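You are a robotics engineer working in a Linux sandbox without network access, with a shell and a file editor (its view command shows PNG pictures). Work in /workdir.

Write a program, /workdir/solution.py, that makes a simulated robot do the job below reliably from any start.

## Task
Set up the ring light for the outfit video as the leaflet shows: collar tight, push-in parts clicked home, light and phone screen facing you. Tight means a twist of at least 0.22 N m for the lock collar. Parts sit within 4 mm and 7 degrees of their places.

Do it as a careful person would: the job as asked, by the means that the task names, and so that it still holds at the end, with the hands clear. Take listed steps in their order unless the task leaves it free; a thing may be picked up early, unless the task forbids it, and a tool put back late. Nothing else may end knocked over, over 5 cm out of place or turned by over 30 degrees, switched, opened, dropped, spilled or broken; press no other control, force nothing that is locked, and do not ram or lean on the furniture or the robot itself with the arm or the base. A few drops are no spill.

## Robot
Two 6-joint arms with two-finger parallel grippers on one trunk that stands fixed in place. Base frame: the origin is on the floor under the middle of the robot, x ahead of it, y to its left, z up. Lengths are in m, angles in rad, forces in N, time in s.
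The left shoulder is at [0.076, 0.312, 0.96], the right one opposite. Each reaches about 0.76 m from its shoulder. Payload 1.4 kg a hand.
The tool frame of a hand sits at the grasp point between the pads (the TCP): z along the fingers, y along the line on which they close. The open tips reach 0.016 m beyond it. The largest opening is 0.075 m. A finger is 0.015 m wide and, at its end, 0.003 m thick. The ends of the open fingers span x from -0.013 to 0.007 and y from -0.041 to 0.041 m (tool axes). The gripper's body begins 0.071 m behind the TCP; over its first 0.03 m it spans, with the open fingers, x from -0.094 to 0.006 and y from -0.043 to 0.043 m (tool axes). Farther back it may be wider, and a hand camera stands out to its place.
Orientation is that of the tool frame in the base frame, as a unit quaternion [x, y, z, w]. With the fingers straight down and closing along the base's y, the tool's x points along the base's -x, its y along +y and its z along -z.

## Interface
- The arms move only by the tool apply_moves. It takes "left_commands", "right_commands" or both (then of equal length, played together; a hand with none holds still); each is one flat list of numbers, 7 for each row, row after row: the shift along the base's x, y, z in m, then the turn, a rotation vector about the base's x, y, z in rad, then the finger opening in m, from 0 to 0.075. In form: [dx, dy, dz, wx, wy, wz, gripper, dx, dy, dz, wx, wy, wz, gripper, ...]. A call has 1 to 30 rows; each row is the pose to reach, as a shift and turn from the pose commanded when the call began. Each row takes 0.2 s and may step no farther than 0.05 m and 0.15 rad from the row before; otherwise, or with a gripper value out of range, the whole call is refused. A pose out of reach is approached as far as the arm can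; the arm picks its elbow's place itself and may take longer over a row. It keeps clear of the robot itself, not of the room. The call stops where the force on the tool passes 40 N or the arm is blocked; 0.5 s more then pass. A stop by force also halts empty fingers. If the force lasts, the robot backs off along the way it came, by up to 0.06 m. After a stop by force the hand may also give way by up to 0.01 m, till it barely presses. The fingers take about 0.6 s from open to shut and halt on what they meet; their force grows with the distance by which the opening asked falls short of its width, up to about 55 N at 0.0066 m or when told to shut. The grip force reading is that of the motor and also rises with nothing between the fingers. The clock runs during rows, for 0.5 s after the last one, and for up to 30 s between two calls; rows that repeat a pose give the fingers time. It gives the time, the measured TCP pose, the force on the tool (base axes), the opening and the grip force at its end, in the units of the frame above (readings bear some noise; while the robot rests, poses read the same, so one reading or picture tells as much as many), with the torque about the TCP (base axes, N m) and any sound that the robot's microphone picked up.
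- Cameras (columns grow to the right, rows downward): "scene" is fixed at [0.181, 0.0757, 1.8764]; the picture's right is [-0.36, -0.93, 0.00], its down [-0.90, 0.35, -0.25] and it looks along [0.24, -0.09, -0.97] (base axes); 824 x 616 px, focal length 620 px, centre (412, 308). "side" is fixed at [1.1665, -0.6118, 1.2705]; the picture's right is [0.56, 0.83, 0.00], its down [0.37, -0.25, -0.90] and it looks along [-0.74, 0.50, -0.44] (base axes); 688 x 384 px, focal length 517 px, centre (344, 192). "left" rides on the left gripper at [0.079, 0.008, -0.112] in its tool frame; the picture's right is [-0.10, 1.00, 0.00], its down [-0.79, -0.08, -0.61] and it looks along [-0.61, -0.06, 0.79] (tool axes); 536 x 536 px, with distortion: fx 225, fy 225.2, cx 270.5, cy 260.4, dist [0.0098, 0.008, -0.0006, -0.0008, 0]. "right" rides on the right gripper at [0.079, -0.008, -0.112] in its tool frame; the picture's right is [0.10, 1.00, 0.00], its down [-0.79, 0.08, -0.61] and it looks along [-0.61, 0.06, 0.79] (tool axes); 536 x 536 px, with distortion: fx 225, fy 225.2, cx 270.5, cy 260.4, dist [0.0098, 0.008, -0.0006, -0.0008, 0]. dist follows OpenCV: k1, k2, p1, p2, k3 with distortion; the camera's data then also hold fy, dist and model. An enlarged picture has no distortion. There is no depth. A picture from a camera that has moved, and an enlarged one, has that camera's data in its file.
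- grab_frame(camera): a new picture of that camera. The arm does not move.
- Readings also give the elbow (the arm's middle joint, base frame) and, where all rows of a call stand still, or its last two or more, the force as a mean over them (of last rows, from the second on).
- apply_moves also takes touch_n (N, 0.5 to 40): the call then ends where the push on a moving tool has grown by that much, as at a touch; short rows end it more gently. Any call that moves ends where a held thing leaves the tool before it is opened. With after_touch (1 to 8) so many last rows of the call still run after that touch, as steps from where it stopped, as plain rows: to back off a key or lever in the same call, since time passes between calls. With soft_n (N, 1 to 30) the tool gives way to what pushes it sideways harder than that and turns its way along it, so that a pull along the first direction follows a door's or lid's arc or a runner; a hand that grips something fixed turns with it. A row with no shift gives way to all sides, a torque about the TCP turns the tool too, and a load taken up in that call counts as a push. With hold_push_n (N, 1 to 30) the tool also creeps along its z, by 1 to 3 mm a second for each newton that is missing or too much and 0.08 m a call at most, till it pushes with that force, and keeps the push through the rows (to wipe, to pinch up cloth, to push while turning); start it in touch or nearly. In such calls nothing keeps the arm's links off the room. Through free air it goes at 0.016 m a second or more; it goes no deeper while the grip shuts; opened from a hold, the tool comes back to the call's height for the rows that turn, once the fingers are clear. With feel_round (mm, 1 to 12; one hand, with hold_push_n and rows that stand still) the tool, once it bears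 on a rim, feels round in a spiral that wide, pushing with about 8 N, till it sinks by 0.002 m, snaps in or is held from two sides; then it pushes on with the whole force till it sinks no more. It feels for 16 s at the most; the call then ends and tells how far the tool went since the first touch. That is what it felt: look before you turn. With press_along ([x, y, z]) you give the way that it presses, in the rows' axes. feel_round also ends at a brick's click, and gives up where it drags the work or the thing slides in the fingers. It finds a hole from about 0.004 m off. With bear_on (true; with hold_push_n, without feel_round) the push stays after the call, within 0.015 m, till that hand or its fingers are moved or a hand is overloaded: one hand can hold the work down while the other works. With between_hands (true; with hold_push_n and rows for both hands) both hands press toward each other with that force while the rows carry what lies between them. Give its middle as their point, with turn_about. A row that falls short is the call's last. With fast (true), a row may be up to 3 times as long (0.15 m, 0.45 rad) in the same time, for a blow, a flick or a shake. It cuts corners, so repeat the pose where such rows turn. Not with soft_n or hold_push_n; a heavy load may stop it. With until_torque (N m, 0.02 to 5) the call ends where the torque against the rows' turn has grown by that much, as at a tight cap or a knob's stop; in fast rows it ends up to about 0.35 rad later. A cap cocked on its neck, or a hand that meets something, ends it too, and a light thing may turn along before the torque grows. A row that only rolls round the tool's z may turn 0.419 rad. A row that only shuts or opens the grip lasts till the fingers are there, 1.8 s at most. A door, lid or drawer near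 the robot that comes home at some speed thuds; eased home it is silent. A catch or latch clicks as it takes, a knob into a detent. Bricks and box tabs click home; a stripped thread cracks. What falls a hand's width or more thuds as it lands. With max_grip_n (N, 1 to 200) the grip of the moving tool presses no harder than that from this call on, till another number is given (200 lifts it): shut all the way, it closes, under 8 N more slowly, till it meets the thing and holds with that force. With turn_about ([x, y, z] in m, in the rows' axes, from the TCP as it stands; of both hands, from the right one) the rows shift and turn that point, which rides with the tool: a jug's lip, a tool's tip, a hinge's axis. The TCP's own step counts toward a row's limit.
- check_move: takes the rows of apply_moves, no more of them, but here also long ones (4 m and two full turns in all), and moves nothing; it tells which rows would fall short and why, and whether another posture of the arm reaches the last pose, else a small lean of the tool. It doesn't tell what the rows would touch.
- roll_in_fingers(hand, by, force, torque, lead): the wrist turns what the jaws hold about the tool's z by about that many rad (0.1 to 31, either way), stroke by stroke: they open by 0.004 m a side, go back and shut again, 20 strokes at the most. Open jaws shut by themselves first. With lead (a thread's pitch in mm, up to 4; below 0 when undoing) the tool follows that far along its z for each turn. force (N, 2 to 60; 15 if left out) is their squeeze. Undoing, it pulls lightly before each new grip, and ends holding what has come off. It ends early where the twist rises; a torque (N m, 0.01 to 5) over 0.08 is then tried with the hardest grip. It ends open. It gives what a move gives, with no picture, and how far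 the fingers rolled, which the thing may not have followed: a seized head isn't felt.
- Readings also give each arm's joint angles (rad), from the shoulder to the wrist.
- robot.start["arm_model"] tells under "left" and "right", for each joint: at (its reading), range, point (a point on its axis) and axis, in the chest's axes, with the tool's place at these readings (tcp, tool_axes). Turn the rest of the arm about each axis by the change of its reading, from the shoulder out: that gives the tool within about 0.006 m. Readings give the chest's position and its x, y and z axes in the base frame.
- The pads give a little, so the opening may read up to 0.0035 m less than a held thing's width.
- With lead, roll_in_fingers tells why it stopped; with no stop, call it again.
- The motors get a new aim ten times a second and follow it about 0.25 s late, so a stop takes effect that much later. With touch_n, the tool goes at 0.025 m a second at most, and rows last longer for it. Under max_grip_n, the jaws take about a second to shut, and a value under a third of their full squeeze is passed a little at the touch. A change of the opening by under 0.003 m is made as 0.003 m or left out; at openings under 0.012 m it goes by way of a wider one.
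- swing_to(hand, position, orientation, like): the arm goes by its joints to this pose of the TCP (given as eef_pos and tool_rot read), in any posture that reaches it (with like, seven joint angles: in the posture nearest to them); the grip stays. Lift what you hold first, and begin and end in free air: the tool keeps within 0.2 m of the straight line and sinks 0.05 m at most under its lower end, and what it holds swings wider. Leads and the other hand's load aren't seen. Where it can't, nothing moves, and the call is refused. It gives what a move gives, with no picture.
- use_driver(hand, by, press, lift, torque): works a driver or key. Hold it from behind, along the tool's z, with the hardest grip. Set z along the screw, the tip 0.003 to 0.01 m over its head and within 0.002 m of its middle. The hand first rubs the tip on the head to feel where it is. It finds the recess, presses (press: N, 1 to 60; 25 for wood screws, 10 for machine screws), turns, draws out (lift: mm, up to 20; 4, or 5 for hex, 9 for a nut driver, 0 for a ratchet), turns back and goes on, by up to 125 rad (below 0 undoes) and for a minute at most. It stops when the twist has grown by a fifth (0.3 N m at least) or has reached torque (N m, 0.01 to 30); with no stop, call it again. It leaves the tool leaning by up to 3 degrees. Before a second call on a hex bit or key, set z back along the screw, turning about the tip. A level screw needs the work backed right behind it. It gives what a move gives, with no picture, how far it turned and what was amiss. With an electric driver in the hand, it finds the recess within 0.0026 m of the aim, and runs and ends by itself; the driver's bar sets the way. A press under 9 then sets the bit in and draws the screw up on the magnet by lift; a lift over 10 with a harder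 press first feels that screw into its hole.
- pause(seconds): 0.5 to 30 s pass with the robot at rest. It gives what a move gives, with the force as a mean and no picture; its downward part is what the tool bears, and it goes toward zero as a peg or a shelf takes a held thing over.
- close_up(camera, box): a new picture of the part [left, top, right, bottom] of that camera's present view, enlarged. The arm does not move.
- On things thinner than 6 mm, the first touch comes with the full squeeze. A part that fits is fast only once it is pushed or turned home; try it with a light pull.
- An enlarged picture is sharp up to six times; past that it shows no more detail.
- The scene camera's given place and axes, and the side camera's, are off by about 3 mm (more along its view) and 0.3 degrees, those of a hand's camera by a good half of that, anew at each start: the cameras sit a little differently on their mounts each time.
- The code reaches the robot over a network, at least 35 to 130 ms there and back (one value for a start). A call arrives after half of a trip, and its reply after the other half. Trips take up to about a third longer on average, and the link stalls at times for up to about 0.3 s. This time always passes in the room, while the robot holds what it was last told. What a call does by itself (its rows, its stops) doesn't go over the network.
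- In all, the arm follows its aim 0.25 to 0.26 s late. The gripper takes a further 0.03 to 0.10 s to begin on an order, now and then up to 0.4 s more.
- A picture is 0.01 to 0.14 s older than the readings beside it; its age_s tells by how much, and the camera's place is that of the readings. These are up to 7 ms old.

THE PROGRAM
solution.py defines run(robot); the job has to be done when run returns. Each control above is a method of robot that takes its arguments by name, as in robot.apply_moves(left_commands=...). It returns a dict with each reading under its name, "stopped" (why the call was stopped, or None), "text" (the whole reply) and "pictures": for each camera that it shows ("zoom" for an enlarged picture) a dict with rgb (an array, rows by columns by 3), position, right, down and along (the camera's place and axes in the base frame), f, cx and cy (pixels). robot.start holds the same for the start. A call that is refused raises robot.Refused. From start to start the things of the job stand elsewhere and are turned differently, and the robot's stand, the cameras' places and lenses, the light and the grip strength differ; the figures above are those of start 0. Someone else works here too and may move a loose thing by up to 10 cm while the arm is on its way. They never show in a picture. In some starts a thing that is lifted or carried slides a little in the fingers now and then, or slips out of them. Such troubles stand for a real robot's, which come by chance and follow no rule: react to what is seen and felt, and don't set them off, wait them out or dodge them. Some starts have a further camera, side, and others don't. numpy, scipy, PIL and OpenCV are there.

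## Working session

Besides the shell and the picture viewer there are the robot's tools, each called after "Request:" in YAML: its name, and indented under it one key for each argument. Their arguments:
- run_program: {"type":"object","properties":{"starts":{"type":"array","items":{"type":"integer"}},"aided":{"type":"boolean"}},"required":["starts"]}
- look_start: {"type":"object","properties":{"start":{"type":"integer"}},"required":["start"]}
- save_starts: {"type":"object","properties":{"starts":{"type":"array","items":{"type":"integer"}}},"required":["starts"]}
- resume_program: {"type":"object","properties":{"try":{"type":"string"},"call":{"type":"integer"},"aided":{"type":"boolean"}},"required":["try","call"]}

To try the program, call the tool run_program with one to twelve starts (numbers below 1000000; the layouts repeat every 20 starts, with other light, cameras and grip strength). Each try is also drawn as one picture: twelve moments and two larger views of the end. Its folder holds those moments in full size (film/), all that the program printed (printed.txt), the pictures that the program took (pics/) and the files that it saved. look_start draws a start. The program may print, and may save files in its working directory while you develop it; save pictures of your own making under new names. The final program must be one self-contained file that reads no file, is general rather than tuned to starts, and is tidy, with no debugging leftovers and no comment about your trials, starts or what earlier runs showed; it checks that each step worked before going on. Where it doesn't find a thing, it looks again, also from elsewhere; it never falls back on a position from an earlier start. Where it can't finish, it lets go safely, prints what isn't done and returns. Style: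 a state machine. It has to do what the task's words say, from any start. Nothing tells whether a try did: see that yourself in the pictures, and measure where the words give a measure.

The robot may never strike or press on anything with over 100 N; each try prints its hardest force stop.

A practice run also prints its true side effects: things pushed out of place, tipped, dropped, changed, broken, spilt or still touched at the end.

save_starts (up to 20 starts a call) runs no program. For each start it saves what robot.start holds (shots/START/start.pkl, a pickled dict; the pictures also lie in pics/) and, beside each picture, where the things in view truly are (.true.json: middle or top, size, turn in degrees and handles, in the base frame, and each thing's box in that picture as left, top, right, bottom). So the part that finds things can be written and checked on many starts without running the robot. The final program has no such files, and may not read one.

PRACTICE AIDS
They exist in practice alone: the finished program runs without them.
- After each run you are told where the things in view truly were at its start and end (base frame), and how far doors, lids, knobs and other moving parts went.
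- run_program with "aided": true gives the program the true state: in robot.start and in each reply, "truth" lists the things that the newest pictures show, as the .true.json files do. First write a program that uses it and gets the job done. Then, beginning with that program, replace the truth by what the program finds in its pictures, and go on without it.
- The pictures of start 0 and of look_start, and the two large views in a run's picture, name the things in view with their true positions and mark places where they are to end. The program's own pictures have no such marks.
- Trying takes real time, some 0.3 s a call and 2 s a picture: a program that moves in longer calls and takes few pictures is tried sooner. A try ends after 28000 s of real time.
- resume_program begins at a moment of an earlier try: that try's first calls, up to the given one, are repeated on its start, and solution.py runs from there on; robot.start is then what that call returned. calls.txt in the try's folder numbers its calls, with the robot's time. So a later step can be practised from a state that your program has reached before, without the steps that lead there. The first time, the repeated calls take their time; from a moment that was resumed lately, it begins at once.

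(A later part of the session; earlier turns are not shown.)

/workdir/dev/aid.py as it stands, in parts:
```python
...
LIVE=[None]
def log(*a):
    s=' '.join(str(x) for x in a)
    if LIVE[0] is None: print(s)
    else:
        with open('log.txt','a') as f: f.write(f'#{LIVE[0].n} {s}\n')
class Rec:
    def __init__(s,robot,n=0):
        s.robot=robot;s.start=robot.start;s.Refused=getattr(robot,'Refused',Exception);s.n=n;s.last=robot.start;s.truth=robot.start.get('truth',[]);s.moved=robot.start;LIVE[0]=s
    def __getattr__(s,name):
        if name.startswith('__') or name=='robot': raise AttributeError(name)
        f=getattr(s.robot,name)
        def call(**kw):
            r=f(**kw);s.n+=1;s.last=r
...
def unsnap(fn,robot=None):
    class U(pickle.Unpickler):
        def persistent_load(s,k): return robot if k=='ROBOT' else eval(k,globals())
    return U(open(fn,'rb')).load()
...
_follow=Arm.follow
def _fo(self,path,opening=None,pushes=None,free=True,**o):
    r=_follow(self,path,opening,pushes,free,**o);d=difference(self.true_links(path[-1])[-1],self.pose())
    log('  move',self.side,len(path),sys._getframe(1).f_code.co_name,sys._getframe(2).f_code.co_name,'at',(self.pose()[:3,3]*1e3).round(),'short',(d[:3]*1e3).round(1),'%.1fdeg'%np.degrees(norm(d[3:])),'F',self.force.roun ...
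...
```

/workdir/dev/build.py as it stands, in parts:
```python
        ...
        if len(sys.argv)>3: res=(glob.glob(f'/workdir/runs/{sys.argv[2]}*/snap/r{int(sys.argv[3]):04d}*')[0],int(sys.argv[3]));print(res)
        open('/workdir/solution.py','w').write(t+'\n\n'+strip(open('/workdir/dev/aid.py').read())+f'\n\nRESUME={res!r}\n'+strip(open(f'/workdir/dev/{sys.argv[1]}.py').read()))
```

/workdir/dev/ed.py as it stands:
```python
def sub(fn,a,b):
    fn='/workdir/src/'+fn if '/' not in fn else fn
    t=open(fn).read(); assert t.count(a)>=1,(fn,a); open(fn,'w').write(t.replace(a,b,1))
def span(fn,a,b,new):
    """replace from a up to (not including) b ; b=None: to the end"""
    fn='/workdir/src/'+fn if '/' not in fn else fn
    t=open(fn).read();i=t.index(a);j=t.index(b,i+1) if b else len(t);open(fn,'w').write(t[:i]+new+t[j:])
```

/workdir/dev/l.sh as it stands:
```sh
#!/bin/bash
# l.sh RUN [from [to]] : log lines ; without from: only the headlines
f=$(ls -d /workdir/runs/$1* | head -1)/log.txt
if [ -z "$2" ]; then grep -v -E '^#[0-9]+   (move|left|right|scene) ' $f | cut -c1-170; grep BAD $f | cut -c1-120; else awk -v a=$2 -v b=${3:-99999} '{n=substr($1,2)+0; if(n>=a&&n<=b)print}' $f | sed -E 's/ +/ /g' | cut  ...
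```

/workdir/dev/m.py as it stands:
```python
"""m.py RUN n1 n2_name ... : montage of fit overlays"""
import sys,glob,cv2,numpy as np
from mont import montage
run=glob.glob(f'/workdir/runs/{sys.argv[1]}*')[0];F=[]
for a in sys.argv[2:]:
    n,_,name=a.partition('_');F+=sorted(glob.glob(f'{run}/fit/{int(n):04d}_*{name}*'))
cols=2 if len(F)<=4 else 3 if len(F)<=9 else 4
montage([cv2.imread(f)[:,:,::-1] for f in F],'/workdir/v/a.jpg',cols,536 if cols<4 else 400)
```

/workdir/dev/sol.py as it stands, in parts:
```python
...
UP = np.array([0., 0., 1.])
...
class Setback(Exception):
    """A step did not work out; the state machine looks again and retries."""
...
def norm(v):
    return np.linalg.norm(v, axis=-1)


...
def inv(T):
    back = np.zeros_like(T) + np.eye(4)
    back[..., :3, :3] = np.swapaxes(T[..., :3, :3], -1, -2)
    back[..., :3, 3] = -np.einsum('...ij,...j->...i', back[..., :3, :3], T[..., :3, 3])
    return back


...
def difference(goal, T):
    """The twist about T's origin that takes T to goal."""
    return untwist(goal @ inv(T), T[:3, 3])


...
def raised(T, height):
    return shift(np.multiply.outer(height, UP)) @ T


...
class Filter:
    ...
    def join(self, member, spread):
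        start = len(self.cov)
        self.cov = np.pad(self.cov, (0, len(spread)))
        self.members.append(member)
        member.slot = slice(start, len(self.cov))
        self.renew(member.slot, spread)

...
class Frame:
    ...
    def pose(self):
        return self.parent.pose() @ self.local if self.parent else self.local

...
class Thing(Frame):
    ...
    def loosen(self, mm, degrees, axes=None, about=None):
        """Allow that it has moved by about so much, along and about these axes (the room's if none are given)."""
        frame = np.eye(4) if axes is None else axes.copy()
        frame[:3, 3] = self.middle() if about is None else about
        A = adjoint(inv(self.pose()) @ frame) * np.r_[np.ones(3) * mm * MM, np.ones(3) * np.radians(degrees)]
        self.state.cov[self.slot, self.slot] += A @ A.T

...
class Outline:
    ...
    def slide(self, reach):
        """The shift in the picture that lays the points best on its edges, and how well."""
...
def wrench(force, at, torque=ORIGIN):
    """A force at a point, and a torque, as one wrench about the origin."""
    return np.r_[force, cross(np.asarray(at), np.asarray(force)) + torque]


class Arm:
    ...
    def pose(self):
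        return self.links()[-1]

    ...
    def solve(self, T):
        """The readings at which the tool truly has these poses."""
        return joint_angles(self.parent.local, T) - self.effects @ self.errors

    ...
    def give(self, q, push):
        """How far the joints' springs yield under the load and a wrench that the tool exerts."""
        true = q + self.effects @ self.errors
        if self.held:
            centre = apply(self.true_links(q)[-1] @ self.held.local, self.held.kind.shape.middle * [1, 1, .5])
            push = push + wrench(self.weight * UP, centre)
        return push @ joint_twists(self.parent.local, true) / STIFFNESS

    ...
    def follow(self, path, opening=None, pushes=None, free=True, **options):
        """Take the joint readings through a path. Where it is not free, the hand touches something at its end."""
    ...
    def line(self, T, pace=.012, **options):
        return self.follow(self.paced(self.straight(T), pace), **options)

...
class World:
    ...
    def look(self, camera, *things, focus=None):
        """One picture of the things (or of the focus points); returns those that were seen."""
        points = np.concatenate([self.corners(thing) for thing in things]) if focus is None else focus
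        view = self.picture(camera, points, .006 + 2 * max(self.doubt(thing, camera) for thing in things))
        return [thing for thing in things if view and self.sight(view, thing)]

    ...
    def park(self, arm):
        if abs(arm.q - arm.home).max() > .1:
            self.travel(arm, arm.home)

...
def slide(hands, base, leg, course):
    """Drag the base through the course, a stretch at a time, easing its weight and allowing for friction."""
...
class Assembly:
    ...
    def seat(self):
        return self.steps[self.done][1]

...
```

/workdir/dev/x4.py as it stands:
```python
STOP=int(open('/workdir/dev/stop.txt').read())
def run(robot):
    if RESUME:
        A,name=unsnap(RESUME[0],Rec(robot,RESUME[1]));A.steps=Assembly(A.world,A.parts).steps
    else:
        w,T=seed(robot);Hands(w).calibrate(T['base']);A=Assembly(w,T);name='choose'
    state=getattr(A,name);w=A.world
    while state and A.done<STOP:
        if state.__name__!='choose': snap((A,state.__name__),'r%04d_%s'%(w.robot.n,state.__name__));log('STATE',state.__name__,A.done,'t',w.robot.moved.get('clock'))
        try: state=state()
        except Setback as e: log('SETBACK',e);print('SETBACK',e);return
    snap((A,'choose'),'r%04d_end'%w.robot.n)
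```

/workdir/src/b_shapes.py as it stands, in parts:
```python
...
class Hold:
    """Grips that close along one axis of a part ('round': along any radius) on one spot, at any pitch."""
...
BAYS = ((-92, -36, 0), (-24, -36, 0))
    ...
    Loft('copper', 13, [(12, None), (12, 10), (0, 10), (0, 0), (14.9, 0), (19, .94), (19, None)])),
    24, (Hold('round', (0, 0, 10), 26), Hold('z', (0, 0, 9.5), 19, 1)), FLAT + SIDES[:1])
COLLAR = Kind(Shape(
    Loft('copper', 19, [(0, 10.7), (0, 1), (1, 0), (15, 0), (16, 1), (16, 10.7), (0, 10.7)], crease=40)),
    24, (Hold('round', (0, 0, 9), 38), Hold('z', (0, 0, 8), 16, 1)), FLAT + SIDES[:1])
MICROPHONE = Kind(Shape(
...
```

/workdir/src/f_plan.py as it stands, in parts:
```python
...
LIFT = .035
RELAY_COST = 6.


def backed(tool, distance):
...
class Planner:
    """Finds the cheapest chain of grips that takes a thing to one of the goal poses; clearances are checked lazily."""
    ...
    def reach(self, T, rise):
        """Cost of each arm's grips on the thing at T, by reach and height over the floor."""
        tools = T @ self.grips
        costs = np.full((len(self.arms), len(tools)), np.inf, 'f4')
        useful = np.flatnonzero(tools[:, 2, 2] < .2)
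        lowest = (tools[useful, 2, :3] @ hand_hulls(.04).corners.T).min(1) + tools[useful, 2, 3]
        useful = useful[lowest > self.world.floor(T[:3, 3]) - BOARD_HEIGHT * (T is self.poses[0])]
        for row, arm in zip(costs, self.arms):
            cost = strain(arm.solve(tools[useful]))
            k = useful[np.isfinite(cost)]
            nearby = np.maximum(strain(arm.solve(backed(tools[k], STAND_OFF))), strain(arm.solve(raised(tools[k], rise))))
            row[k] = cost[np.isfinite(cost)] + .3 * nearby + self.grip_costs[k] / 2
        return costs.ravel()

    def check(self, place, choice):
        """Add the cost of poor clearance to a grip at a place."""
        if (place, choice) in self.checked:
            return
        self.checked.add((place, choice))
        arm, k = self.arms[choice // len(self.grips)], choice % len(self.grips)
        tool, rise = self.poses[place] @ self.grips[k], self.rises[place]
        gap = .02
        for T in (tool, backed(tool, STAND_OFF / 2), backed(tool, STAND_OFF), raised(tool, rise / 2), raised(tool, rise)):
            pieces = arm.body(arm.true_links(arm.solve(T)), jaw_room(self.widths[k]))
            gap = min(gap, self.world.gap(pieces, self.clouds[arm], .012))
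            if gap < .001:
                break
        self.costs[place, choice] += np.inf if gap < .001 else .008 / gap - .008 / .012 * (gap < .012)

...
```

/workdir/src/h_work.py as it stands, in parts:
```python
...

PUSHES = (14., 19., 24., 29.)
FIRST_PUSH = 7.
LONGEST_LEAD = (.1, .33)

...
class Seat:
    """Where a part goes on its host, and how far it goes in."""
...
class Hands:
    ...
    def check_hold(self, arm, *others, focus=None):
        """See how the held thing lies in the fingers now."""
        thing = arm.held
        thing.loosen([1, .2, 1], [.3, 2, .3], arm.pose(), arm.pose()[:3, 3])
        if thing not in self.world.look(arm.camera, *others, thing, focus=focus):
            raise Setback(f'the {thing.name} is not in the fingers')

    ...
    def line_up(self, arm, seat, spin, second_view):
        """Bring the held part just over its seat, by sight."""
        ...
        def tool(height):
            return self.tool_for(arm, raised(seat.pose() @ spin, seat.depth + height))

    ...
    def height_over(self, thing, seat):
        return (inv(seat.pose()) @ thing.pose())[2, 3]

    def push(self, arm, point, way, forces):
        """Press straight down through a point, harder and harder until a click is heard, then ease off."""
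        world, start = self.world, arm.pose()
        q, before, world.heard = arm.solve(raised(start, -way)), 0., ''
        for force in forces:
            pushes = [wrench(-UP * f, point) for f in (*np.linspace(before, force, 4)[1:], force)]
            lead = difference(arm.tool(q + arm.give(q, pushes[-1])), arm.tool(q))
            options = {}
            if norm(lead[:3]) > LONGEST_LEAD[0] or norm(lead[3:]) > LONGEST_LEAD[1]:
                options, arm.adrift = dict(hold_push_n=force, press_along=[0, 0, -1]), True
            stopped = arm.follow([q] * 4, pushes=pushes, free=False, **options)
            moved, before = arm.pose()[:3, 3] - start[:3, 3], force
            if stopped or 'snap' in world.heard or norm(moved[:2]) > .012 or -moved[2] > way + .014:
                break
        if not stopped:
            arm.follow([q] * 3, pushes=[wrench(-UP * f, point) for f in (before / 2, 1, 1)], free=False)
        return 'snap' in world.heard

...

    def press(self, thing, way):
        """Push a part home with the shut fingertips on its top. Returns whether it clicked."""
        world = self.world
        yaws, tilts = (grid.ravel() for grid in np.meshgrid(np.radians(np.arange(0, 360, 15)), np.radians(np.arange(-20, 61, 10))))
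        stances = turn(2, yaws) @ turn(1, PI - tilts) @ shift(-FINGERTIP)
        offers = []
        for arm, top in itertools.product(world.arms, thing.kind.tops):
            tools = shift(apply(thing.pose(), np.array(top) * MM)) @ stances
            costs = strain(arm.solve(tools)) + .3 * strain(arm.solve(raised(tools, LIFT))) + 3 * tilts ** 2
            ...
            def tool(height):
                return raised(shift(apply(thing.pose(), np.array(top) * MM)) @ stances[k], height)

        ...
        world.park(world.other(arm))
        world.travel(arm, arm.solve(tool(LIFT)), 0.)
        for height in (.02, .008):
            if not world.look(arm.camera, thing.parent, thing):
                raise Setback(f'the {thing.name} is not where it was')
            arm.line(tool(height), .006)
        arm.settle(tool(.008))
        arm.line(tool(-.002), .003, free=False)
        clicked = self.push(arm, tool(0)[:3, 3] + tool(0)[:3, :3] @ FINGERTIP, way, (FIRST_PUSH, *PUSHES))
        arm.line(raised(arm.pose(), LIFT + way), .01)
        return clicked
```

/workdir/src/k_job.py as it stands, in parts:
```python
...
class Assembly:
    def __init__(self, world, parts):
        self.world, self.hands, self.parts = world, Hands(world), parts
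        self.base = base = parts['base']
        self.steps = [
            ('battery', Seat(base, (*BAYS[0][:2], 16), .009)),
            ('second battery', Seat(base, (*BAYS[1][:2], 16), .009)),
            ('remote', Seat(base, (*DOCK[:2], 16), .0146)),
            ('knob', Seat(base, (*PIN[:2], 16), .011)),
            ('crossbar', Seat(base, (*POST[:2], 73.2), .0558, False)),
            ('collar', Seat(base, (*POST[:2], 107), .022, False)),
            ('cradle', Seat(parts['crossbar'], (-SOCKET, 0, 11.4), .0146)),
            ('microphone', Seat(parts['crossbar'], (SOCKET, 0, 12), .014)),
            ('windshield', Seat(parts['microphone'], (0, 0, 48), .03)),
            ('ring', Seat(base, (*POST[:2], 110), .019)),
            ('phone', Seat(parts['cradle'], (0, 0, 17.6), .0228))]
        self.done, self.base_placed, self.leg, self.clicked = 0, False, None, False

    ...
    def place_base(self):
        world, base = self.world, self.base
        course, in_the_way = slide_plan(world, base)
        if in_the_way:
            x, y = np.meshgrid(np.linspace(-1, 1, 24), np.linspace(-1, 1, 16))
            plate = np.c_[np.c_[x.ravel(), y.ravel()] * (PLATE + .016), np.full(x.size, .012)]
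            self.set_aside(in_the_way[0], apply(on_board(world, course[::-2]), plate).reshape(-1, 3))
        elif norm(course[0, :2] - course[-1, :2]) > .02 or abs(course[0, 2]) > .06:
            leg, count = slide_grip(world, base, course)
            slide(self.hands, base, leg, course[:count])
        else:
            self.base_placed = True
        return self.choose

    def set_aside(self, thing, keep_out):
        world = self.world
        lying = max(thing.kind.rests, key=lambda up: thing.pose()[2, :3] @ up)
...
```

```bash
cd /workdir/dev; ./l.sh 012_start0; echo; ./l.sh 012_start1; ./l.sh 012_start1 66 112
```

```text
#33 STATE place_base 0 t 52.9
#33 PLAN remote right legs 1 price 1.1 w 0.032 tilt 1 -> 0 cpu0.1
#52 STATE place_base 0 t 82.2
#52 PLAN battery left legs 1 price 3.1 w 0.04 tilt 39 -> 40 cpu0.1
#74 STATE place_base 0 t 121.4
#74 PLAN second battery right legs 1 price 2.3 w 0.05 tilt 1 -> 0 cpu0.1
#94 STATE place_base 0 t 153.0
#106 SLIDE miss [ 4.13 -4.32 32.15] tilt [0.   0.01 1.  ] z 0.7297946611909875
#108 SLIDE miss [ 2.7  -5.85  3.69] tilt [0.   0.01 1.  ] z 0.729997230536237
#110 SLIDE miss [  1.8   -7.83 -15.61] tilt [0.   0.01 1.  ] z 0.7298624797032636
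#114 STATE place_base 0 t 178.9
#126 SLIDE miss [-1.71 -2.62  9.77] tilt [0. 0. 1.] z 0.7293067741433948
#130 STATE place_base 0 t 197.0
#130 STATE fetch 0 t 197.0
#130 PLAN battery left legs 1 price 1.5 w 0.04 tilt 50 -> 50 cpu0.2
#141 STATE insert 0 t 214.2
#158 HEIGHT 7.02134502242735 [  0.44  -1.13  -7.02   3.79  20.99 -10.36]
#176 HEIGHT 4.706817292799426 [ -1.03  -0.42  -4.71  -5.92  15.4  -12.68]
#180 SAYS ['stopped in row 4 (left hand): the arm was blocked; the commanded pose is now the measured one']
#182 STATE inspect 0 t 262.6
#183 SEATED battery False [-91.99 -36.4   15.71] tilt [0.01 0.   1.  ]
#193 SAYS ['heard: snap']
#195 PRESSED True
#195 STATE fetch 1 t 285.9
#195 PLAN second battery right legs 1 price 1.5 w 0.05 tilt 0 -> 0 cpu0.3
#205 STATE insert 1 t 300.5
#223 HEIGHT 5.906602778845693 [ -0.19   0.48  -5.91 -10.73   1.68   1.28]
#225 SAYS ['heard: snap']
#228 STATE inspect 1 t 333.4
#229 SEATED second battery True [-23.46 -35.85  17.38] tilt [-0.01 -0.01  1.  ]
#229 STATE fetch 2 t 333.4
#229 PLAN remote right legs 2 price 8.1 w 0.032 tilt 1 -> 10 cpu0.5
#241 STATE relay 2 t 350.8
#248 STATE fetch 2 t 364.3
#248 PLAN remote right legs 1 price 1.0 w 0.032 tilt 9 -> 10 cpu0.1
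#261 STATE insert 2 t 383.2
#278 HEIGHT 0.8422610546241494 [-0.86 -0.76 -0.84 -0.45 10.26 -3.17]
#285 STATE inspect 2 t 414.7
#286 SEATED remote False [ 97.54 -36.26  16.82] tilt [-0.    0.01  1.  ]
#302 PRESSED False
#302 STATE fetch 3 t 435.2
#302 PLAN knob none cpu0.3
#302 SETBACK no grip reaches the knob
#212   scene second battery BAD moved [0. 0. 0.] 0.0deg err [ 0.9 -0.1 -0.7] cpu0.0
#216   scene second battery BAD moved [0. 0. 0.] 0.0deg err [ 1.1 -0.4  0.2] cpu0.0

#34 STATE place_base 0 t 53.8
#44 SLIDE miss [ -0.39 -11.55  43.37] tilt [ 0.   -0.01  1.  ] z 0.7307670194083609
#46 SLIDE miss [ -2.08   3.57 135.75] tilt [ 0.   -0.01  1.  ] z 0.7309930677329392
#47 SAYS ['stopped in row 5 (right hand): the force on the tool passed its limit at 40 N (the readings are from after the stop); the commanded pose is now the measured on
#51 STATE place_base 0 t 78.2
#64 SLIDE miss [  1.9    0.93 105.7 ] tilt [-0.01 -0.    1.  ] z 0.7321920246050907
#66 SLIDE miss [-2.79  5.82 57.16] tilt [-0.01 -0.    1.  ] z 0.7318377750048489
#70 STATE place_base 0 t 109.0
#70 STATE fetch 0 t 109.0
#70 PLAN battery right legs 1 price 1.6 w 0.04 tilt 0 -> 0 cpu0.3
#83 STATE insert 0 t 130.5
#98 HEIGHT 7.209446239903383 [ 0.53  0.51 -7.21  0.66  2.65  0.67]
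#116 HEIGHT 7.000486361685487 [ 0.75  0.46 -7.    3.78 -1.61  3.31]
#133 HEIGHT 7.180560275337755 [ 0.78  0.52 -7.18  2.52  4.77 -1.78]
#134 SETBACK the battery does not go in
#19   scene windshield BAD q0.32 s7 n188 moved [-9.9 -3.5  3.3] 6.3deg err [ 9.4  8.3 -2. ] cpu0.3
#89   scene battery BAD moved [0. 0. 0.] 0.0deg err [ 0.2 -0.6  1.4] cpu0.0
#93   scene battery BAD moved [0. 0. 0.] 0.0deg err [ 0.9 -0.2  1.9] cpu0.0
#105   scene battery BAD moved [0. 0. 0.] 0.0deg err [ 1.2 -0.   1.4] cpu0.0
#109   scene battery BAD moved [0. 0. 0.] 0.0deg err [ 0.7 -0.5  1.3] cpu0.0
#123   scene battery BAD moved [0. 0. 0.] 0.0deg err [ 1.  -0.5  1.5] cpu0.0
#126   scene battery BAD moved [0. 0. 0.] 0.0deg err [ 1.5 -0.8  2.2] cpu0.0
#66 left base ok q0.68 s0 n422 moved [-0.1 -0.4 -2.1] 0.7deg err [-2. -3.8 3.3] cpu0.2
#66 SLIDE miss [-2.79 5.82 57.16] tilt [-0.01 -0. 1. ] z 0.7318377750048489
#67 move left 3 slide place_base at [ 476. -141. 781.] short [-0.1 -4.3 -0.7] 1.8deg F [ 1. -6. 1.] w30.4
#69 move left 8 line let_go at [ 436. -140. 813.] short [-0.8 0.6 4. ] 1.0deg F [ 2. -4. -1.] w48.3
#70 left base ok q0.69 s2 n488 moved [-3.3 -4.6 2.2] 4.0deg err [-0.2 0.8 0.6] cpu0.2
#70 STATE place_base 0 t 109.0
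#70 STATE fetch 0 t 109.0
#70 PLAN battery right legs 1 price 1.6 w 0.04 tilt 0 -> 0 cpu0.3
#71 move left 27 travel park at [ 239. 452. 1111.] short [-0.9 1.8 -2.1] 0.6deg F [3. 1. 3.] w48.3
#72 move right 12 travel grip at [ 351. -488. 808.] short [ 0.4 -1.8 -1.1] 0.7deg F [ 0. -1. 2.] w58.0
#73 move right 3 line grip at [ 350. -489. 805.] short [ 1.2 -0.5 2.8] 0.3deg F [ 3. -2. -1.] w58.0
#74 right battery ok q0.72 s0 n680 moved [-0.4 0.1 1.5] 1.0deg err [0.4 0. 0.4] cpu0.0
#75 move right 4 line grip at [ 352. -490. 777.] short [ 0.5 1.8 -1. ] 0.2deg F [1. 0. 1.] w58.0
#76 right battery ok q0.70 s0 n680 moved [-0.3 -0.1 -0.7] 0.4deg err [ 0.4 -0.1 0.1] cpu0.0
#77 move right 5 line grip at [ 353. -490. 754.] short [-1.4 0.7 -0.7] 0.5deg F [-0. -0. 1.] w58.0
#78 move right 2 settle grip at [ 352. -490. 753.] short [-0.1 -0.3 0.8] 0.4deg F [-1. 1. 0.] w58.0
#79 move right 2 settle grip at [ 352. -490. 752.] short [0.1 0.6 0.9] 0.1deg F [ 3. -1. -1.] w58.0
#80 move right 2 settle grip at [ 350. -489. 754.] short [ 1.6 -0.8 -0.3] 0.3deg F [ 4. -2. -2.] w58.0
#82 move right 6 line take at [ 351. -488. 786.] short [-1.1 -0.4 2.2] 0.2deg F [-0. 0. -3.] w39.3
#83 right battery ok q0.72 s0 n624 moved [-1.2 -0.2 0.6] 0.7deg err [-0. 0.7 0.3] cpu0.1
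#83 STATE insert 0 t 130.5
#84 move right 30 travel line_up at [393. -44. 810.] short [ 1.2 -0.4 -3.1] 0.4deg F [-2. -3. -0.] w39.3
#85 right base ok q0.66 s0 n461 moved [0.9 1.9 0.5] 0.2deg err [0. 1.8 0.6] cpu0.2
#85 right battery ok q0.71 s0 n521 moved [ 0. 0. -0.1] 0.1deg err [-1.2 0.7 1. ] cpu0.0
#86 move right 6 line line_up at [394. -44. 786.] short [1.2 0.6 1.7] 0.3deg F [ 0. 1. -1.] w39.3
#87 move right 2 settle line_up at [396. -44. 788.] short [-1.7 1.9 -0.4] 0.2deg F [-1. -0. -2.] w39.3
#88 right base ok q0.71 s0 n315 moved [ 0.2 -0.7 0.2] 0.2deg err [0. 1.5 0.6] cpu0.1
#88 right battery ok q0.73 s0 n624 moved [-0.1 -0.1 0.2] 0.2deg err [-1.3 0.4 1.2] cpu0.1
#89 scene base ok q0.75 s2 n260 moved [ 1.8 -1. 1.8] 0.1deg err [1.5 0.5 0.8] cpu0.0
#89 scene battery BAD moved [0. 0. 0.] 0.0deg err [ 0.2 -0.6 1.4] cpu0.0
#90 move right 4 line line_up at [397. -44. 782.] short [-1.5 0. -0.4] 0.4deg F [0. 0. 1.] w39.3
#91 move right 2 settle line_up at [394. -44. 779.] short [1.8 0.4 2.1] 0.4deg F [-4. -2. 1.] w39.3
#92 right base ok q0.71 s1 n304 moved [-1.2 -0.2 -0.5] 0.3deg err [1.5 0.5 0.8] cpu0.1
#92 right battery ok q0.72 s0 n624 moved [-0. -0. 0.] 0.1deg err [ 0.8 -0.1 1.8] cpu0.0
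#93 scene base ok q0.75 s1 n264 moved [ 0.3 -0.2 1.4] 0.0deg err [1.6 0.4 1. ] cpu0.1
#93 scene battery BAD moved [0. 0. 0.] 0.0deg err [ 0.9 -0.2 1.9] cpu0.0
#94 move right 2 settle line_up at [396. -45. 780.] short [ 0.5 0.3 -0.1] 0.3deg F [ 4. 3. -3.] w39.3
#95 move right 7 line insert at [396. -43. 777.] short [ 0.4 -1.8 -8.8] 0.4deg F [-3. -3. 4.] w39.3
#96 move right 4 push insert at [395. -44. 775.] short [ 0.8 -0.1 -6.4] 0.2deg F [-1. -1. 9.] w39.3 push [-0. -0. -7.]
#97 move right 3 push insert at [396. -44. 776.] short [-0.8 1.1 -7.6] 0.3deg F [ 1. -0. 7.] w39.3 push [-0. -0. -1.]
#98 right base ok q0.66 s2 n419 moved [ 0.7 0.7 -0.7] 0.2deg err [1.6 0.4 0.9] cpu0.2
#98 right battery ok q0.71 s0 n489 moved [ 0.3 0. -0.3] 0.3deg err [1. 0.1 0.6] cpu0.0
#98 HEIGHT 7.209446239903383 [ 0.53 0.51 -7.21 0.66 2.65 0.67]
#99 move right 5 line insert at [396. -45. 793.] short [-1.3 0.6 2.8] 0.2deg F [ 1. -0. -2.] w39.3
#100 move right 3 travel line_up at [396. -44. 808.] short [ 0.9 -1.2 -0.2] 0.3deg F [ 0. -0. -2.] w39.3
#101 right base ok q0.67 s1 n462 moved [-0.7 0.2 1.2] 0.1deg err [1.4 0.4 1. ] cpu0.2
#101 right battery ok q0.72 s0 n527 moved [-0.2 -0. 0.1] 0.3deg err [1. 0.1 1.9] cpu0.0
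#102 move right 6 line line_up at [397. -43. 793.] short [-1.1 -0.4 -4.8] 0.6deg F [ 0. -0. -0.] w39.3
#103 move right 2 settle line_up at [396. -44. 787.] short [ 0.2 -0.3 0.8] 0.2deg F [0. 0. 0.] w39.3
#104 right base ok q0.71 s0 n311 moved [ 0.4 0.4 -0.5] 0.1deg err [1.4 0.5 1. ] cpu0.0
#104 right battery ok q0.73 s0 n623 moved [-0. -0. 0.2] 0.1deg err [1. 0.2 1.3] cpu0.1
#105 scene base ok q0.77 s1 n263 moved [ 0.4 -0.3 1.2] 0.0deg err [1.6 0.2 1.1] cpu0.1
#105 scene battery BAD moved [0. 0. 0.] 0.0deg err [ 1.2 -0. 1.4] cpu0.0
#106 move right 3 line line_up at [395. -45. 781.] short [ 1.1 0.7 -0.1] 0.2deg F [ 0. -0. 1.] w39.3
#107 move right 2 settle line_up at [397. -43. 781.] short [-1.5 -1. -0.2] 0.3deg F [-4. -2. -0.] w39.3
#108 right base ok q0.72 s0 n308 moved [-0. 0. -0.2] 0.0deg err [1.6 0.2 1.1] cpu0.1
#108 right battery ok q0.72 s0 n623 moved [ 0.1 -0. -0. ] 0.1deg err [ 0.7 -0.5 1.3] cpu0.1
#109 scene base ok q0.76 s0 n263 moved [0.2 0. 1. ] 0.0deg err [1.7 0.2 1.2] cpu0.1
#109 scene battery BAD moved [0. 0. 0.] 0.0deg err [ 0.7 -0.5 1.3] cpu0.0
#110 move right 2 settle line_up at [396. -44. 780.] short [ 0.2 -0.8 0.1] 0.1deg F [-2. -1. -2.] w39.3
#111 move right 2 settle line_up at [396. -45. 779.] short [-0.5 1.7 1.1] 0.1deg F [-0. 1. -1.] w39.3
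#112 move right 2 settle line_up at [396. -44. 781.] short [ 1.3 -0.9 -0.9] 0.3deg F [-5. -4. -2.] w39.3
```

```bash
cd /workdir/dev; ./l.sh 012_start1 43 66 | grep -v ' ok '; ./l.sh 012_start0 174 194 | grep -v ' ok '; ./l.sh 012_start0 275 302 | grep -E 'push|press' | cut -c1-130; python m.py 012_start0 229_sec 278_rem 286_rem 292_rem
```

```text
#43 move right 8 slide place_base at [ 468. -173. 784.] short [-8.5 -0.4 -4.2] 2.1deg F [-1. -2. -3.] w30.4 push [0. 0. 6.]
#44 SLIDE miss [ -0.39 -11.55 43.37] tilt [ 0. -0.01 1. ] z 0.7307670194083609
#45 move right 7 slide place_base at [ 478. -165. 785.] short [-1.9 2.6 -6. ] 3.7deg F [ 1. -1. -5.] w31.2 push [0. 0. 6.]
#46 SLIDE miss [ -2.08 3.57 135.75] tilt [ 0. -0.01 1. ] z 0.7309930677329392
#47 SAYS ['stopped in row 5 (right hand): the force on the tool passed its limit at 40 N (the readings are from after the stop); the commanded pose is now the measured one']
#47 move right 7 slide place_base at [ 496. -165. 785.] short [-1.4 29.6 -6.1] 22.0deg F [ 1. 0. -0.] w30.6 push [0. 0. 6.]
#48 move right 3 slide place_base at [ 498. -167. 786.] short [-5.8 -3.7 -6.4] 3.0deg F [ 2. -0. 2.] w29.1
#50 move right 8 line let_go at [ 471. -191. 826.] short [ 0.4 -0.1 1.2] 0.3deg F [ 2. 1. -2.] w47.1
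#51 STATE place_base 0 t 78.2
#52 move right 18 travel park at [ 241. -459. 1115.] short [-0.1 -1.8 -2. ] 0.7deg F [-0. -0. -1.] w47.1
#53 move left 27 travel grip at [ 469. -144. 815.] short [-2.5 0.4 -1.5] 0.7deg F [ 0. -0. 1.] w46.9
#54 move left 3 line grip at [ 464. -144. 809.] short [ 0.6 -2. 6.3] 0.7deg F [ 3. -2. -1.] w46.9
#56 move left 4 line grip at [ 480. -167. 798.] short [ 0.1 1. -3.7] 0.6deg F [-4. 6. 2.] w46.9
#58 move left 6 line grip at [ 491. -179. 781.] short [-0.6 0.9 -0.9] 0.4deg F [-3. 5. 1.] w46.9
#59 move left 2 settle grip at [ 490. -178. 779.] short [ 0.4 -0.3 1. ] 0.4deg F [-3. 3. 2.] w46.9
#60 move left 2 settle grip at [ 492. -179. 783.] short [-3.2 -0.8 -2.6] 0.4deg F [ 1. -2. 0.] w46.9
#61 move left 2 settle grip at [ 488. -176. 774.] short [ 4.4 -1.3 6.6] 0.6deg F [ 3. -2. 1.] w46.9
#63 move left 8 slide place_base at [ 493. -149. 780.] short [ 6.8 3. -0.3] 1.5deg F [-6. 5. -3.] w32.1 push [0. 0. 6.]
#64 SLIDE miss [ 1.9 0.93 105.7 ] tilt [-0.01 -0. 1. ] z 0.7321920246050907
#65 move left 7 slide place_base at [ 475. -144. 782.] short [ 9.2 8.5 -1.9] 3.3deg F [-1. 11. 1.] w31.5 push [-6. -3. 6.]
#66 SLIDE miss [-2.79 5.82 57.16] tilt [-0.01 -0. 1. ] z 0.7318377750048489
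#174 move left 4 push insert at [383. -55. 770.] short [ 2.7 1.6 -1.5] 0.7deg F [-1. -0. 9.] w39.3 push [-0. -0. -7.]
#175 move left 3 push insert at [386. -55. 774.] short [-0.4 0.5 -4.5] 0.9deg F [-4. 5. 4.] w39.3 push [-0. -0. -1.]
#176 HEIGHT 4.706817292799426 [ -1.03 -0.42 -4.71 -5.92 15.4 -12.68]
#177 move left 4 push insert at [381. -57. 768.] short [4.6 2.2 0.5] 1.3deg F [ 0. 1. 11.] w39.3 push [ -0. -0. -14.]
#178 move left 4 push insert at [379. -56. 763.] short [6.7 0.8 6. ] 1.6deg F [-2. 1. 19.] w39.3 push [ -0. -0. -19.] {'hold_push_n': 19.0, 'press_along': [0, 0, -1]}
#179 move left 4 push insert at [378. -58. 761.] short [6.9 3.2 7.9] 1.8deg F [-2. 4. 22.] w39.3 push [ -0. -0. -24.] {'hold_push_n': 24.0, 'press_along': [0, 0, -1]}
#180 SAYS ['stopped in row 4 (left hand): the arm was blocked; the commanded pose is now the measured one']
#180 move left 4 push insert at [383. -57. 768.] short [ 1.6 2.1 -0.1] 0.6deg F [-1. 2. 2.] w39.3 push [ -0. -0. -29.] {'hold_push_n': 29.0, 'press_along': [0, 0, -1]}
#182 move left 8 line let_go at [338. -51. 768.] short [-2.8 -3.3 24.9] 3.7deg F [ 0. -1. -2.] w57.4
#182 STATE inspect 0 t 262.6
#183 SEATED battery False [-91.99 -36.4 15.71] tilt [0.01 0. 1. ]
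#184 move left 26 travel park at [ 235. 452. 1110.] short [-0.3 1.3 -3.8] 0.9deg F [-0. -1. -3.] w57.4
#185 move right 21 travel press at [390. -56. 818.] short [ 0.5 -0.3 0.6] 0.5deg F [-2. -1. 1.] w0.0
#187 move right 5 line press at [389. -58. 803.] short [-0.7 2.9 2.5] 0.8deg F [-1. -1. -0.] w0.0
#189 move right 4 line press at [388. -57. 795.] short [ 0.1 1.3 -1.2] 0.3deg F [-0. -2. 1.] w0.0
#190 move right 2 settle press at [388. -55. 793.] short [-0.2 -0.5 0.2] 0.1deg F [ 0. -1. 1.] w0.0
#191 move right 6 line press at [389. -54. 788.] short [-1.4 -0.7 -4.9] 0.3deg F [3. 1. 5.] w0.0
#192 move right 4 push press at [389. -54. 787.] short [-0.1 -0.1 0.9] 0.0deg F [2. 0. 9.] w0.0 push [-0. -0. -7.]
#193 SAYS ['heard: snap']
#193 move right 4 push press at [390. -54. 786.] short [-1.4 0. 2.8] 0.5deg F [ 4. 2. 12.] w0.0 push [ -0. -0. -14.]
#194 move right 3 push press at [390. -54. 788.] short [-0.4 -0.3 0.2] 0.2deg F [-2. -1. -1.] w0.0 push [-0. -0. -1.]
#276 move right 4 push insert at [ 385. -245. 789.] short [-0.9 0.2 1.8] 0.5deg F [-1. -0. 7.] w31.0 push [-0. -0. -7.]
#277 move right 3 push insert at [ 384. -245. 790.] short [0.6 0.1 0.2] 0.1deg F [-3. -1. 0.] w31.0 push [-0. -0. -1.]
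#279 move right 4 push insert at [ 387. -245. 789.] short [-2.2 1.4 1.3] 0.5deg F [-3. 0. 12.] w31.0 push [ -0. -0. -14.]
#280 move right 4 push insert at [ 387. -244. 789.] short [-2. -0.8 1.6] 0.6deg F [-0. -0. 14.] w31.0 push [ -0. -0. -19.]
#281 move right 4 push insert at [ 386. -245. 788.] short [-1.9 1. 2.2] 0.6deg F [-2. 0. 17.] w31.0 push [ -0. -0. -24.]
#282 move right 4 push insert at [ 386. -244. 788.] short [-1.9 -0.2 2.3] 0.6deg F [-1. 0. 23.] w31.0 push [ -0. -0. -29.]
#283 move right 3 push insert at [ 384. -244. 792.] short [ 0.2 0.2 -1.7] 0.2deg F [-2. -0. -1.] w31.0 push [-0. -0. -1.]
#287 move right 6 travel press at [ 385. -245. 849.] short [ 0.3 -0.6 -0.2] 0.3deg F [ 2. -1. 0.] w0.0
#289 move right 5 line press at [ 387. -245. 835.] short [-1.2 0.6 -1.9] 0.1deg F [ 0. -1. 2.] w0.0
#291 move right 5 line press at [ 385. -244. 819.] short [ 0.2 -0.4 1.3] 0.2deg F [ 1. -0. 2.] w0.0
#292 move right 2 settle press at [ 385. -245. 820.] short [ 0.8 0.8 -0.1] 0.4deg F [-1. -0. -2.] w0.0
#293 move right 2 settle press at [ 387. -244. 820.] short [-2. 0.1 -0.1] 0.6deg F [-1. 2. -2.] w0.0
#294 move right 2 settle press at [ 384. -245. 821.] short [ 1.4 0.5 -0.6] 0.3deg F [-2. -0. 1.] w0.0
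#295 move right 6 line press at [ 384. -244. 812.] short [ 1.8 -0.4 -1.1] 0.3deg F [ 1. -0. 3.] w0.0
#296 move right 4 push press at [ 384. -244. 811.] short [-0.3 -0.1 -0.4] 0.1deg F [ 1. 0. 11.] w0.0 push [-0. -0. -7.]
#297 move right 4 push press at [ 384. -244. 811.] short [-0. -0.2 0.2] 0.1deg F [-1. -0. 16.] w0.0 push [ -0. -0. -14.]
#298 move right 4 push press at [ 384. -245. 811.] short [-0.7 0.9 -0. ] 0.3deg F [ 3. 2. 18.] w0.0 push [ -0. -0. -19.]
#299 move right 4 push press at [ 384. -244. 810.] short [-0.7 -0.9 0.6] 0.2deg F [-1. -1. 24.] w0.0 push [ -0. -0. -24.]
#300 move right 4 push press at [ 384. -244. 809.] short [ 0.2 -0.7 1.2] 0.2deg F [-1. -1. 26.] w0.0 push [ -0. -0. -29.]
#301 move right 3 push press at [ 384. -245. 813.] short [-0.4 1.4 -2.6] 0.1deg F [ 2. 0. -0.] w0.0 push [-0. -0. -1.]
#302 move right 6 line press at [ 383. -244. 847.] short [ 0.6 -0.9 1.3] 0.5deg F [ 0. -0. -3.] w0.0
```

View /workdir/v/a.jpg

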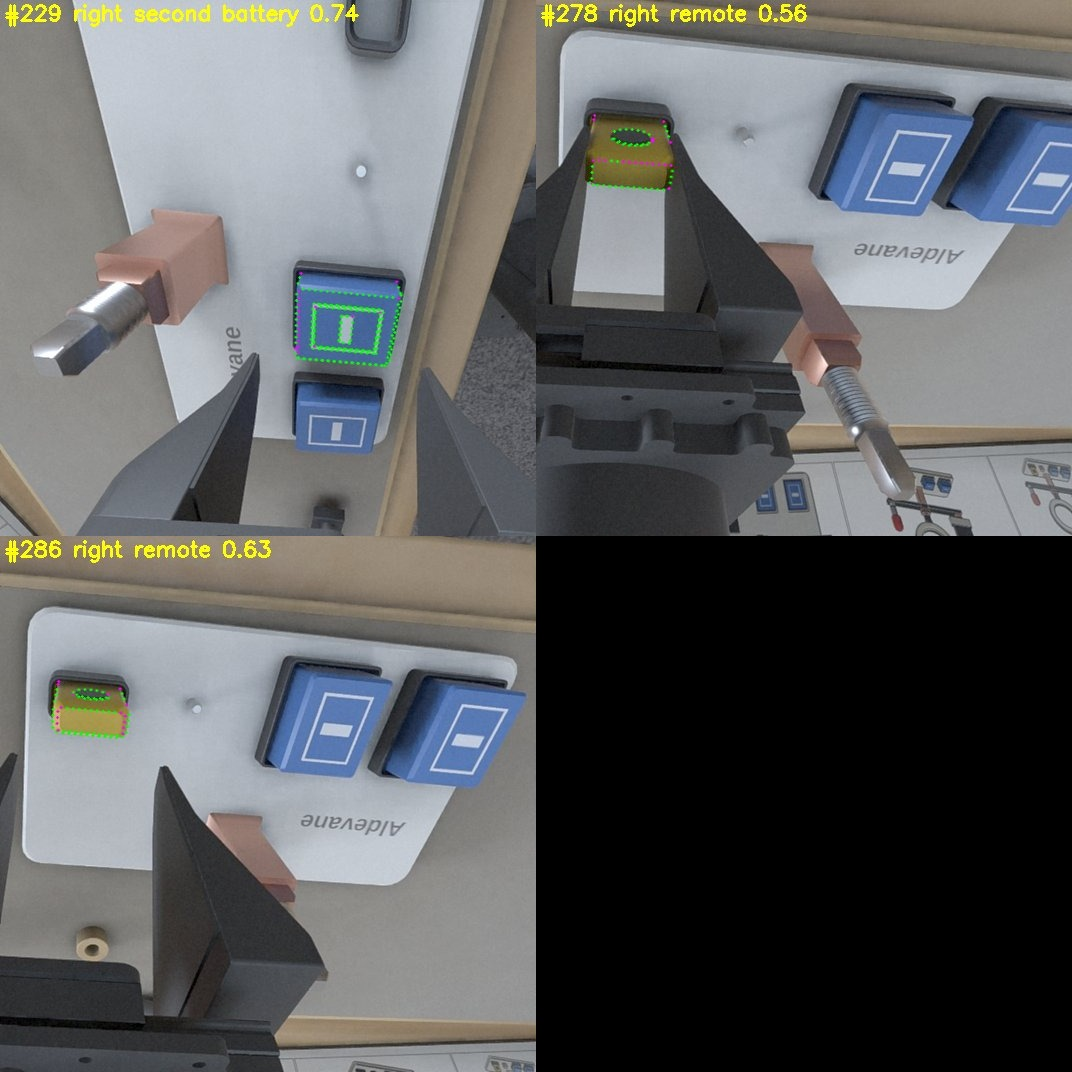

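```bash
cd /workdir/dev; cat > t6.py <<'E'
from off import *
import glob
def load(run,pat): return unsnap(sorted(glob.glob(f'/workdir/runs/{run}*/snap/{pat}*'))[0])
if __name__=='__main__':
    for n in ('s0044','s0046','s0064','s0066'):
        w=load('012_start1',n)[0];print(n,w.right.q,w.left.q)
    A,_=load('012_start0','r0302');w=A.world;p=A.part;seat=A.seat
    P=Planner(w,p,seat.pose()@p.kind.symmetries,seat.depth+.03);print(p.pose(),(inv(w.board.pose())@p.pose())[:3,3],np.isfinite(P.costs).sum(1),len(P.grips))
    for c in np.flatnonzero(np.isfinite(P.costs[0])): P.check(0,c)
    print(np.isfinite(P.costs[0]).sum(),P.costs[0].min())
    for c in np.flatnonzero(np.isfinite(P.costs[1])): P.check(1,c)
    print(np.isfinite(P.costs[1]).sum(),P.costs[1].min())
E
OMP_NUM_THREADS=1 python t6.py
```

```text
s0044 [ 0.37  0.49  2.23 -0.3   0.23  0.22] [ 0.74 -0.25  1.47  1.41 -0.01 -0.01]
s0046 [ 0.26  0.52  2.14 -0.21 -0.22 -0.38] [ 0.74 -0.25  1.47  1.41 -0.01 -0.01]
s0064 [-0.75 -0.26  1.5   1.4  -0.   -0.  ] [-0.9   1.04  1.23  0.01 -0.36 -0.36]
s0066 [-0.75 -0.26  1.5   1.4  -0.   -0.  ] [-0.97  1.16  0.94  0.44 -0.68 -0.84]
[[-0.36 -0.93  0.    0.47]
 [ 0.93 -0.36  0.   -0.45]
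 [ 0.    0.    1.    0.72]
 [ 0.    0.    0.    1.  ]] [ 0.45 -0.03 -0.01] [168 250 242 250 242 250 242 250 242 250 242 250 242 250 242 250 242 250 242 250 242 250 242 250 242] 1512
0 inf
40 1.390095
```

```bash
cd /workdir/dev
python - <<'E'
from ed import *
sub('b_shapes.py',"Hold('round', (0, 0, 10), 26), Hold('z'","Hold('round', (0, 0, 10), 26), Hold('round', (0, 0, 15), 26, .8), Hold('z'")
sub('b_shapes.py',"Hold('round', (0, 0, 9), 38), Hold('z'","Hold('round', (0, 0, 9), 38), Hold('round', (0, 0, 13), 38, .8), Hold('z'")
sub('f_plan.py',"row[k] = cost[np.isfinite(cost)] + .3 * nearby + self.grip_costs[k] / 2","row[k] = cost[np.isfinite(cost)] + .3 * nearby + self.grip_costs[k] / 2 + 1.5 * (1 + tools[k, 2, 2])")
sub('f_plan.py',"            if gap < .001:\n                break\n        self.costs[place, choice] += np.inf if gap < .001 else .008 / gap - .008 / .012 * (gap < .012)",
"            if gap < GRAZE:\n                break\n        self.costs[place, choice] += np.interp(gap, (GRAZE, .001, .002, .004, .007, .012), (30, 9, 4, 1.5, .5, 0), left=np.inf)")
sub('f_plan.py',"RELAY_COST = 6.\n","RELAY_COST = 6.\nGRAZE = -.003\n")
sub('k_job.py',"16), .009)),\n            ('second battery', Seat(base, (*BAYS[1][:2], 16), .009))","17), .008)),\n            ('second battery', Seat(base, (*BAYS[1][:2], 17), .008))")
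sub('k_job.py',"16), .0146))","16), .0146, False))")
sub('k_job.py',"            slide(self.hands, base, leg, course[:count])\n","""            slide(self.hands, base, leg, course[:count])
            world.park(leg.arm)
            for thing in world.things:
                if thing is not base:
                    thing.loosen([4, 4, 0], [0, 0, .4])
                    world.look(world.scene, thing)
""")
span('h_work.py','    def push(self','    def press(self','''    def push(self, arm, point, way, forces, longest=FREE_LEAD):
        """Press straight down through a point, harder and harder until a click is heard, then ease off."""
        world, start = self.world, arm.pose()
        q, before, stopped, world.heard = arm.solve(raised(start, -way)), 0., None, ''
        lead = difference(arm.tool(q + arm.give(q, wrench(-10 * UP, point))), arm.tool(q))
        lead = max(norm(lead[:3]), .3 * norm(lead[3:])) / 10
        for force in np.unique(np.minimum(forces, longest / lead)):
            options = {}
            if force > FREE_LEAD / lead:
                options, arm.adrift = dict(hold_push_n=min(force, 30.), press_along=[0, 0, -1]), True
            pushes = [wrench(-UP * f, point) for f in (*np.linspace(before, force, 4)[1:], force)]
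            stopped = arm.follow([q] * 4, pushes=pushes, free=False, **options)
            moved, before = arm.pose()[:3, 3] - start[:3, 3], force
            if stopped or 'snap' in world.heard or norm(moved[:2]) > .012 or -moved[2] > way + .014:
                break
        if not stopped:
            q = arm.solve(raised(start, max(moved[2] + .002, -way)))
            arm.follow([q] * 3, pushes=[wrench(-UP * f, point) for f in (before / 2, 1, 1)], free=False)
        return 'snap' in world.heard

    def insert(self, arm, seat, spin):
        """Lower the held part into its seat and push it home. Returns whether it clicked."""
        world, thing = self.world, arm.held
        for attempt in range(4):
            self.line_up(arm, seat, spin, attempt > 0)
            world.heard = ''
            arm.line(raised(arm.pose(), -self.height_over(thing, seat)), .003, free=False)
            if 'snap' in world.heard or self.push(arm, thing.pose()[:3, 3], self.height_over(thing, seat), [FIRST_PUSH]):
                return True
            self.check_hold(arm, seat.host)
            x, y, height = (inv(seat.pose()) @ thing.pose())[:3, 3]
            log('HEIGHT', difference(thing.pose(), seat.pose() @ spin) * 1e3)
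            if height < seat.depth - .004 or np.hypot(x, y) < .0016:
                if seat.clicks and self.push(arm, thing.pose()[:3, 3], height, PUSHES):
                    return True
                if height > .002:
                    if not seat.clicks:
                        self.push(arm, thing.pose()[:3, 3], height, PUSHES[:1])
                    self.check_hold(arm, seat.host)
                    height = self.height_over(thing, seat)
                    log('HEIGHT', difference(thing.pose(), seat.pose() @ spin) * 1e3)
                if height < (seat.depth - .0015 if seat.clicks else .0025):
                    return False
            arm.line(raised(arm.pose(), seat.depth - height + .012), .006)
        raise Setback(f'the {thing.name} does not go in')

''')
sub('h_work.py',"PUSHES = (14., 19., 24., 29.)","PUSHES = (14., 20., 26., 32.)")
sub('h_work.py',"LONGEST_LEAD = (.1, .33)","FREE_LEAD = .105\nLONGEST_LEAD = .17")
sub('h_work.py',"(FIRST_PUSH, *PUSHES))","(FIRST_PUSH, *PUSHES), LONGEST_LEAD)")
sub('../dev/aid.py'.replace('..','/workdir'),"""    r=_follow(self,path,opening,pushes,free,**o);""","""    before=(self.q.copy(),self.aim.copy(),self.drag.copy());r=_follow(self,path,opening,pushes,free,**o)
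    if LIVE[0]:
        with open('moves.pkl','ab') as f: pickle.dump((LIVE[0].n,self.side,free and not r,*before,np.array(path),self.q.copy(),self.drag.copy()),f)
    """)
sub('/workdir/dev/aid.py',"                s.moved=r\n","                s.moved=r\n                with open('raw.txt','a') as g: g.write(f'#{s.n} {name} '+' | '.join(l for l in r['text'].split('\\n') if not l.startswith(('truth','chest')))+'\\n')\n")
E
echo 6 > stop.txt; python build.py x4 012_start0 302
```

```text
('/workdir/runs/012_start0/snap/r0302_fetch.pkl', 302)
```

Request:
resume_program:
  try: "012_start0"
  call: 302
  aided: true

```text
start 0: the program ran to its end; ended at 555 s after 84 calls; force stops 0; side effects: rl collar is still touched; picture: runs/013_start0/film.png
truly, at the start (base frame, m): light stand base middle [0.545, 0.0, 0.793], turned -90.0 degrees; shutter remote middle [0.517, -0.205, 0.755], turned 151.0 degrees; crossbar middle [0.411, 0.218, 0.749], turned -97.0 degrees; phone middle [0.485, 0.345, 0.8], turned -90.0 degrees; battery pack middle [0.351, -0.205, 0.742], turned -176.0 degrees; battery pack middle [0.424, -0.313, 0.742], turned 6.0 degrees; dimmer knob middle [0.473, -0.453, 0.729], turned 111.0 degrees; lock collar middle [0.576, -0.414, 0.737], turned 168.0 degrees; ring light middle [0.605, 0.3, 0.82], turned -90.0 degrees; phone cradle middle [0.486, 0.215, 0.768], turned -90.0 degrees; microphone middle [0.654, -0.147, 0.74], turned -107.0 degrees; microphone windshield middle [0.587, -0.35, 0.747], turned -20.0 degrees; floral shorts middle [0.459, 0.569, 0.754], its own corners (two of the hem, then the upper outer ends) [[0.449, 0.523, 0.721], [0.578, 0.532, 0.721], [0.578, 0.636, 0.725], [0.429, 0.662, 0.722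]], the middle of its top edge [0.535, 0.589, 0.721], 18% lying open
truly, at the end (base frame, m): light stand base middle [0.424, -0.148, 0.793], turned -91.0 degrees; shutter remote middle [0.386, -0.244, 0.771], turned -92.0 degrees; crossbar middle [0.469, -0.149, 0.817], turned -91.0 degrees; phone middle [0.481, 0.339, 0.8], turned -90.0 degrees; battery pack middle [0.39, -0.055, 0.759], turned -92.0 degrees; battery pack middle [0.389, -0.123, 0.759], turned 89.0 degrees; dimmer knob middle [0.387, -0.189, 0.755], turned 136.0 degrees; lock collar middle [0.513, -0.267, 0.881], turned -26.0 degrees; ring light middle [0.601, 0.293, 0.82], turned -90.0 degrees; phone cradle middle [0.481, 0.208, 0.768], turned -90.0 degrees; microphone middle [0.652, -0.155, 0.74], turned -17.0 degrees; microphone windshield middle [0.584, -0.356, 0.747], turned -7.0 degrees; beige felt board middle [0.499, -0.007, 0.731], turned -90.0 degrees; leaflet middle [0.805, 0.034, 0.853], turned -85.0 degrees; floral shorts middle [0.459, 0.569, 0.754], its own corners (two of the hem, then the upper outer ends) [[0.449, 0.523, 0.721], [0.578, 0.532, 0.721], [0.578, 0.636, 0.725], [0.429, 0.662, 0.722]], the middle of its top edge [0.535, 0.589, 0.721], 18% lying open
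SETBACK the right arm cannot reach there
```

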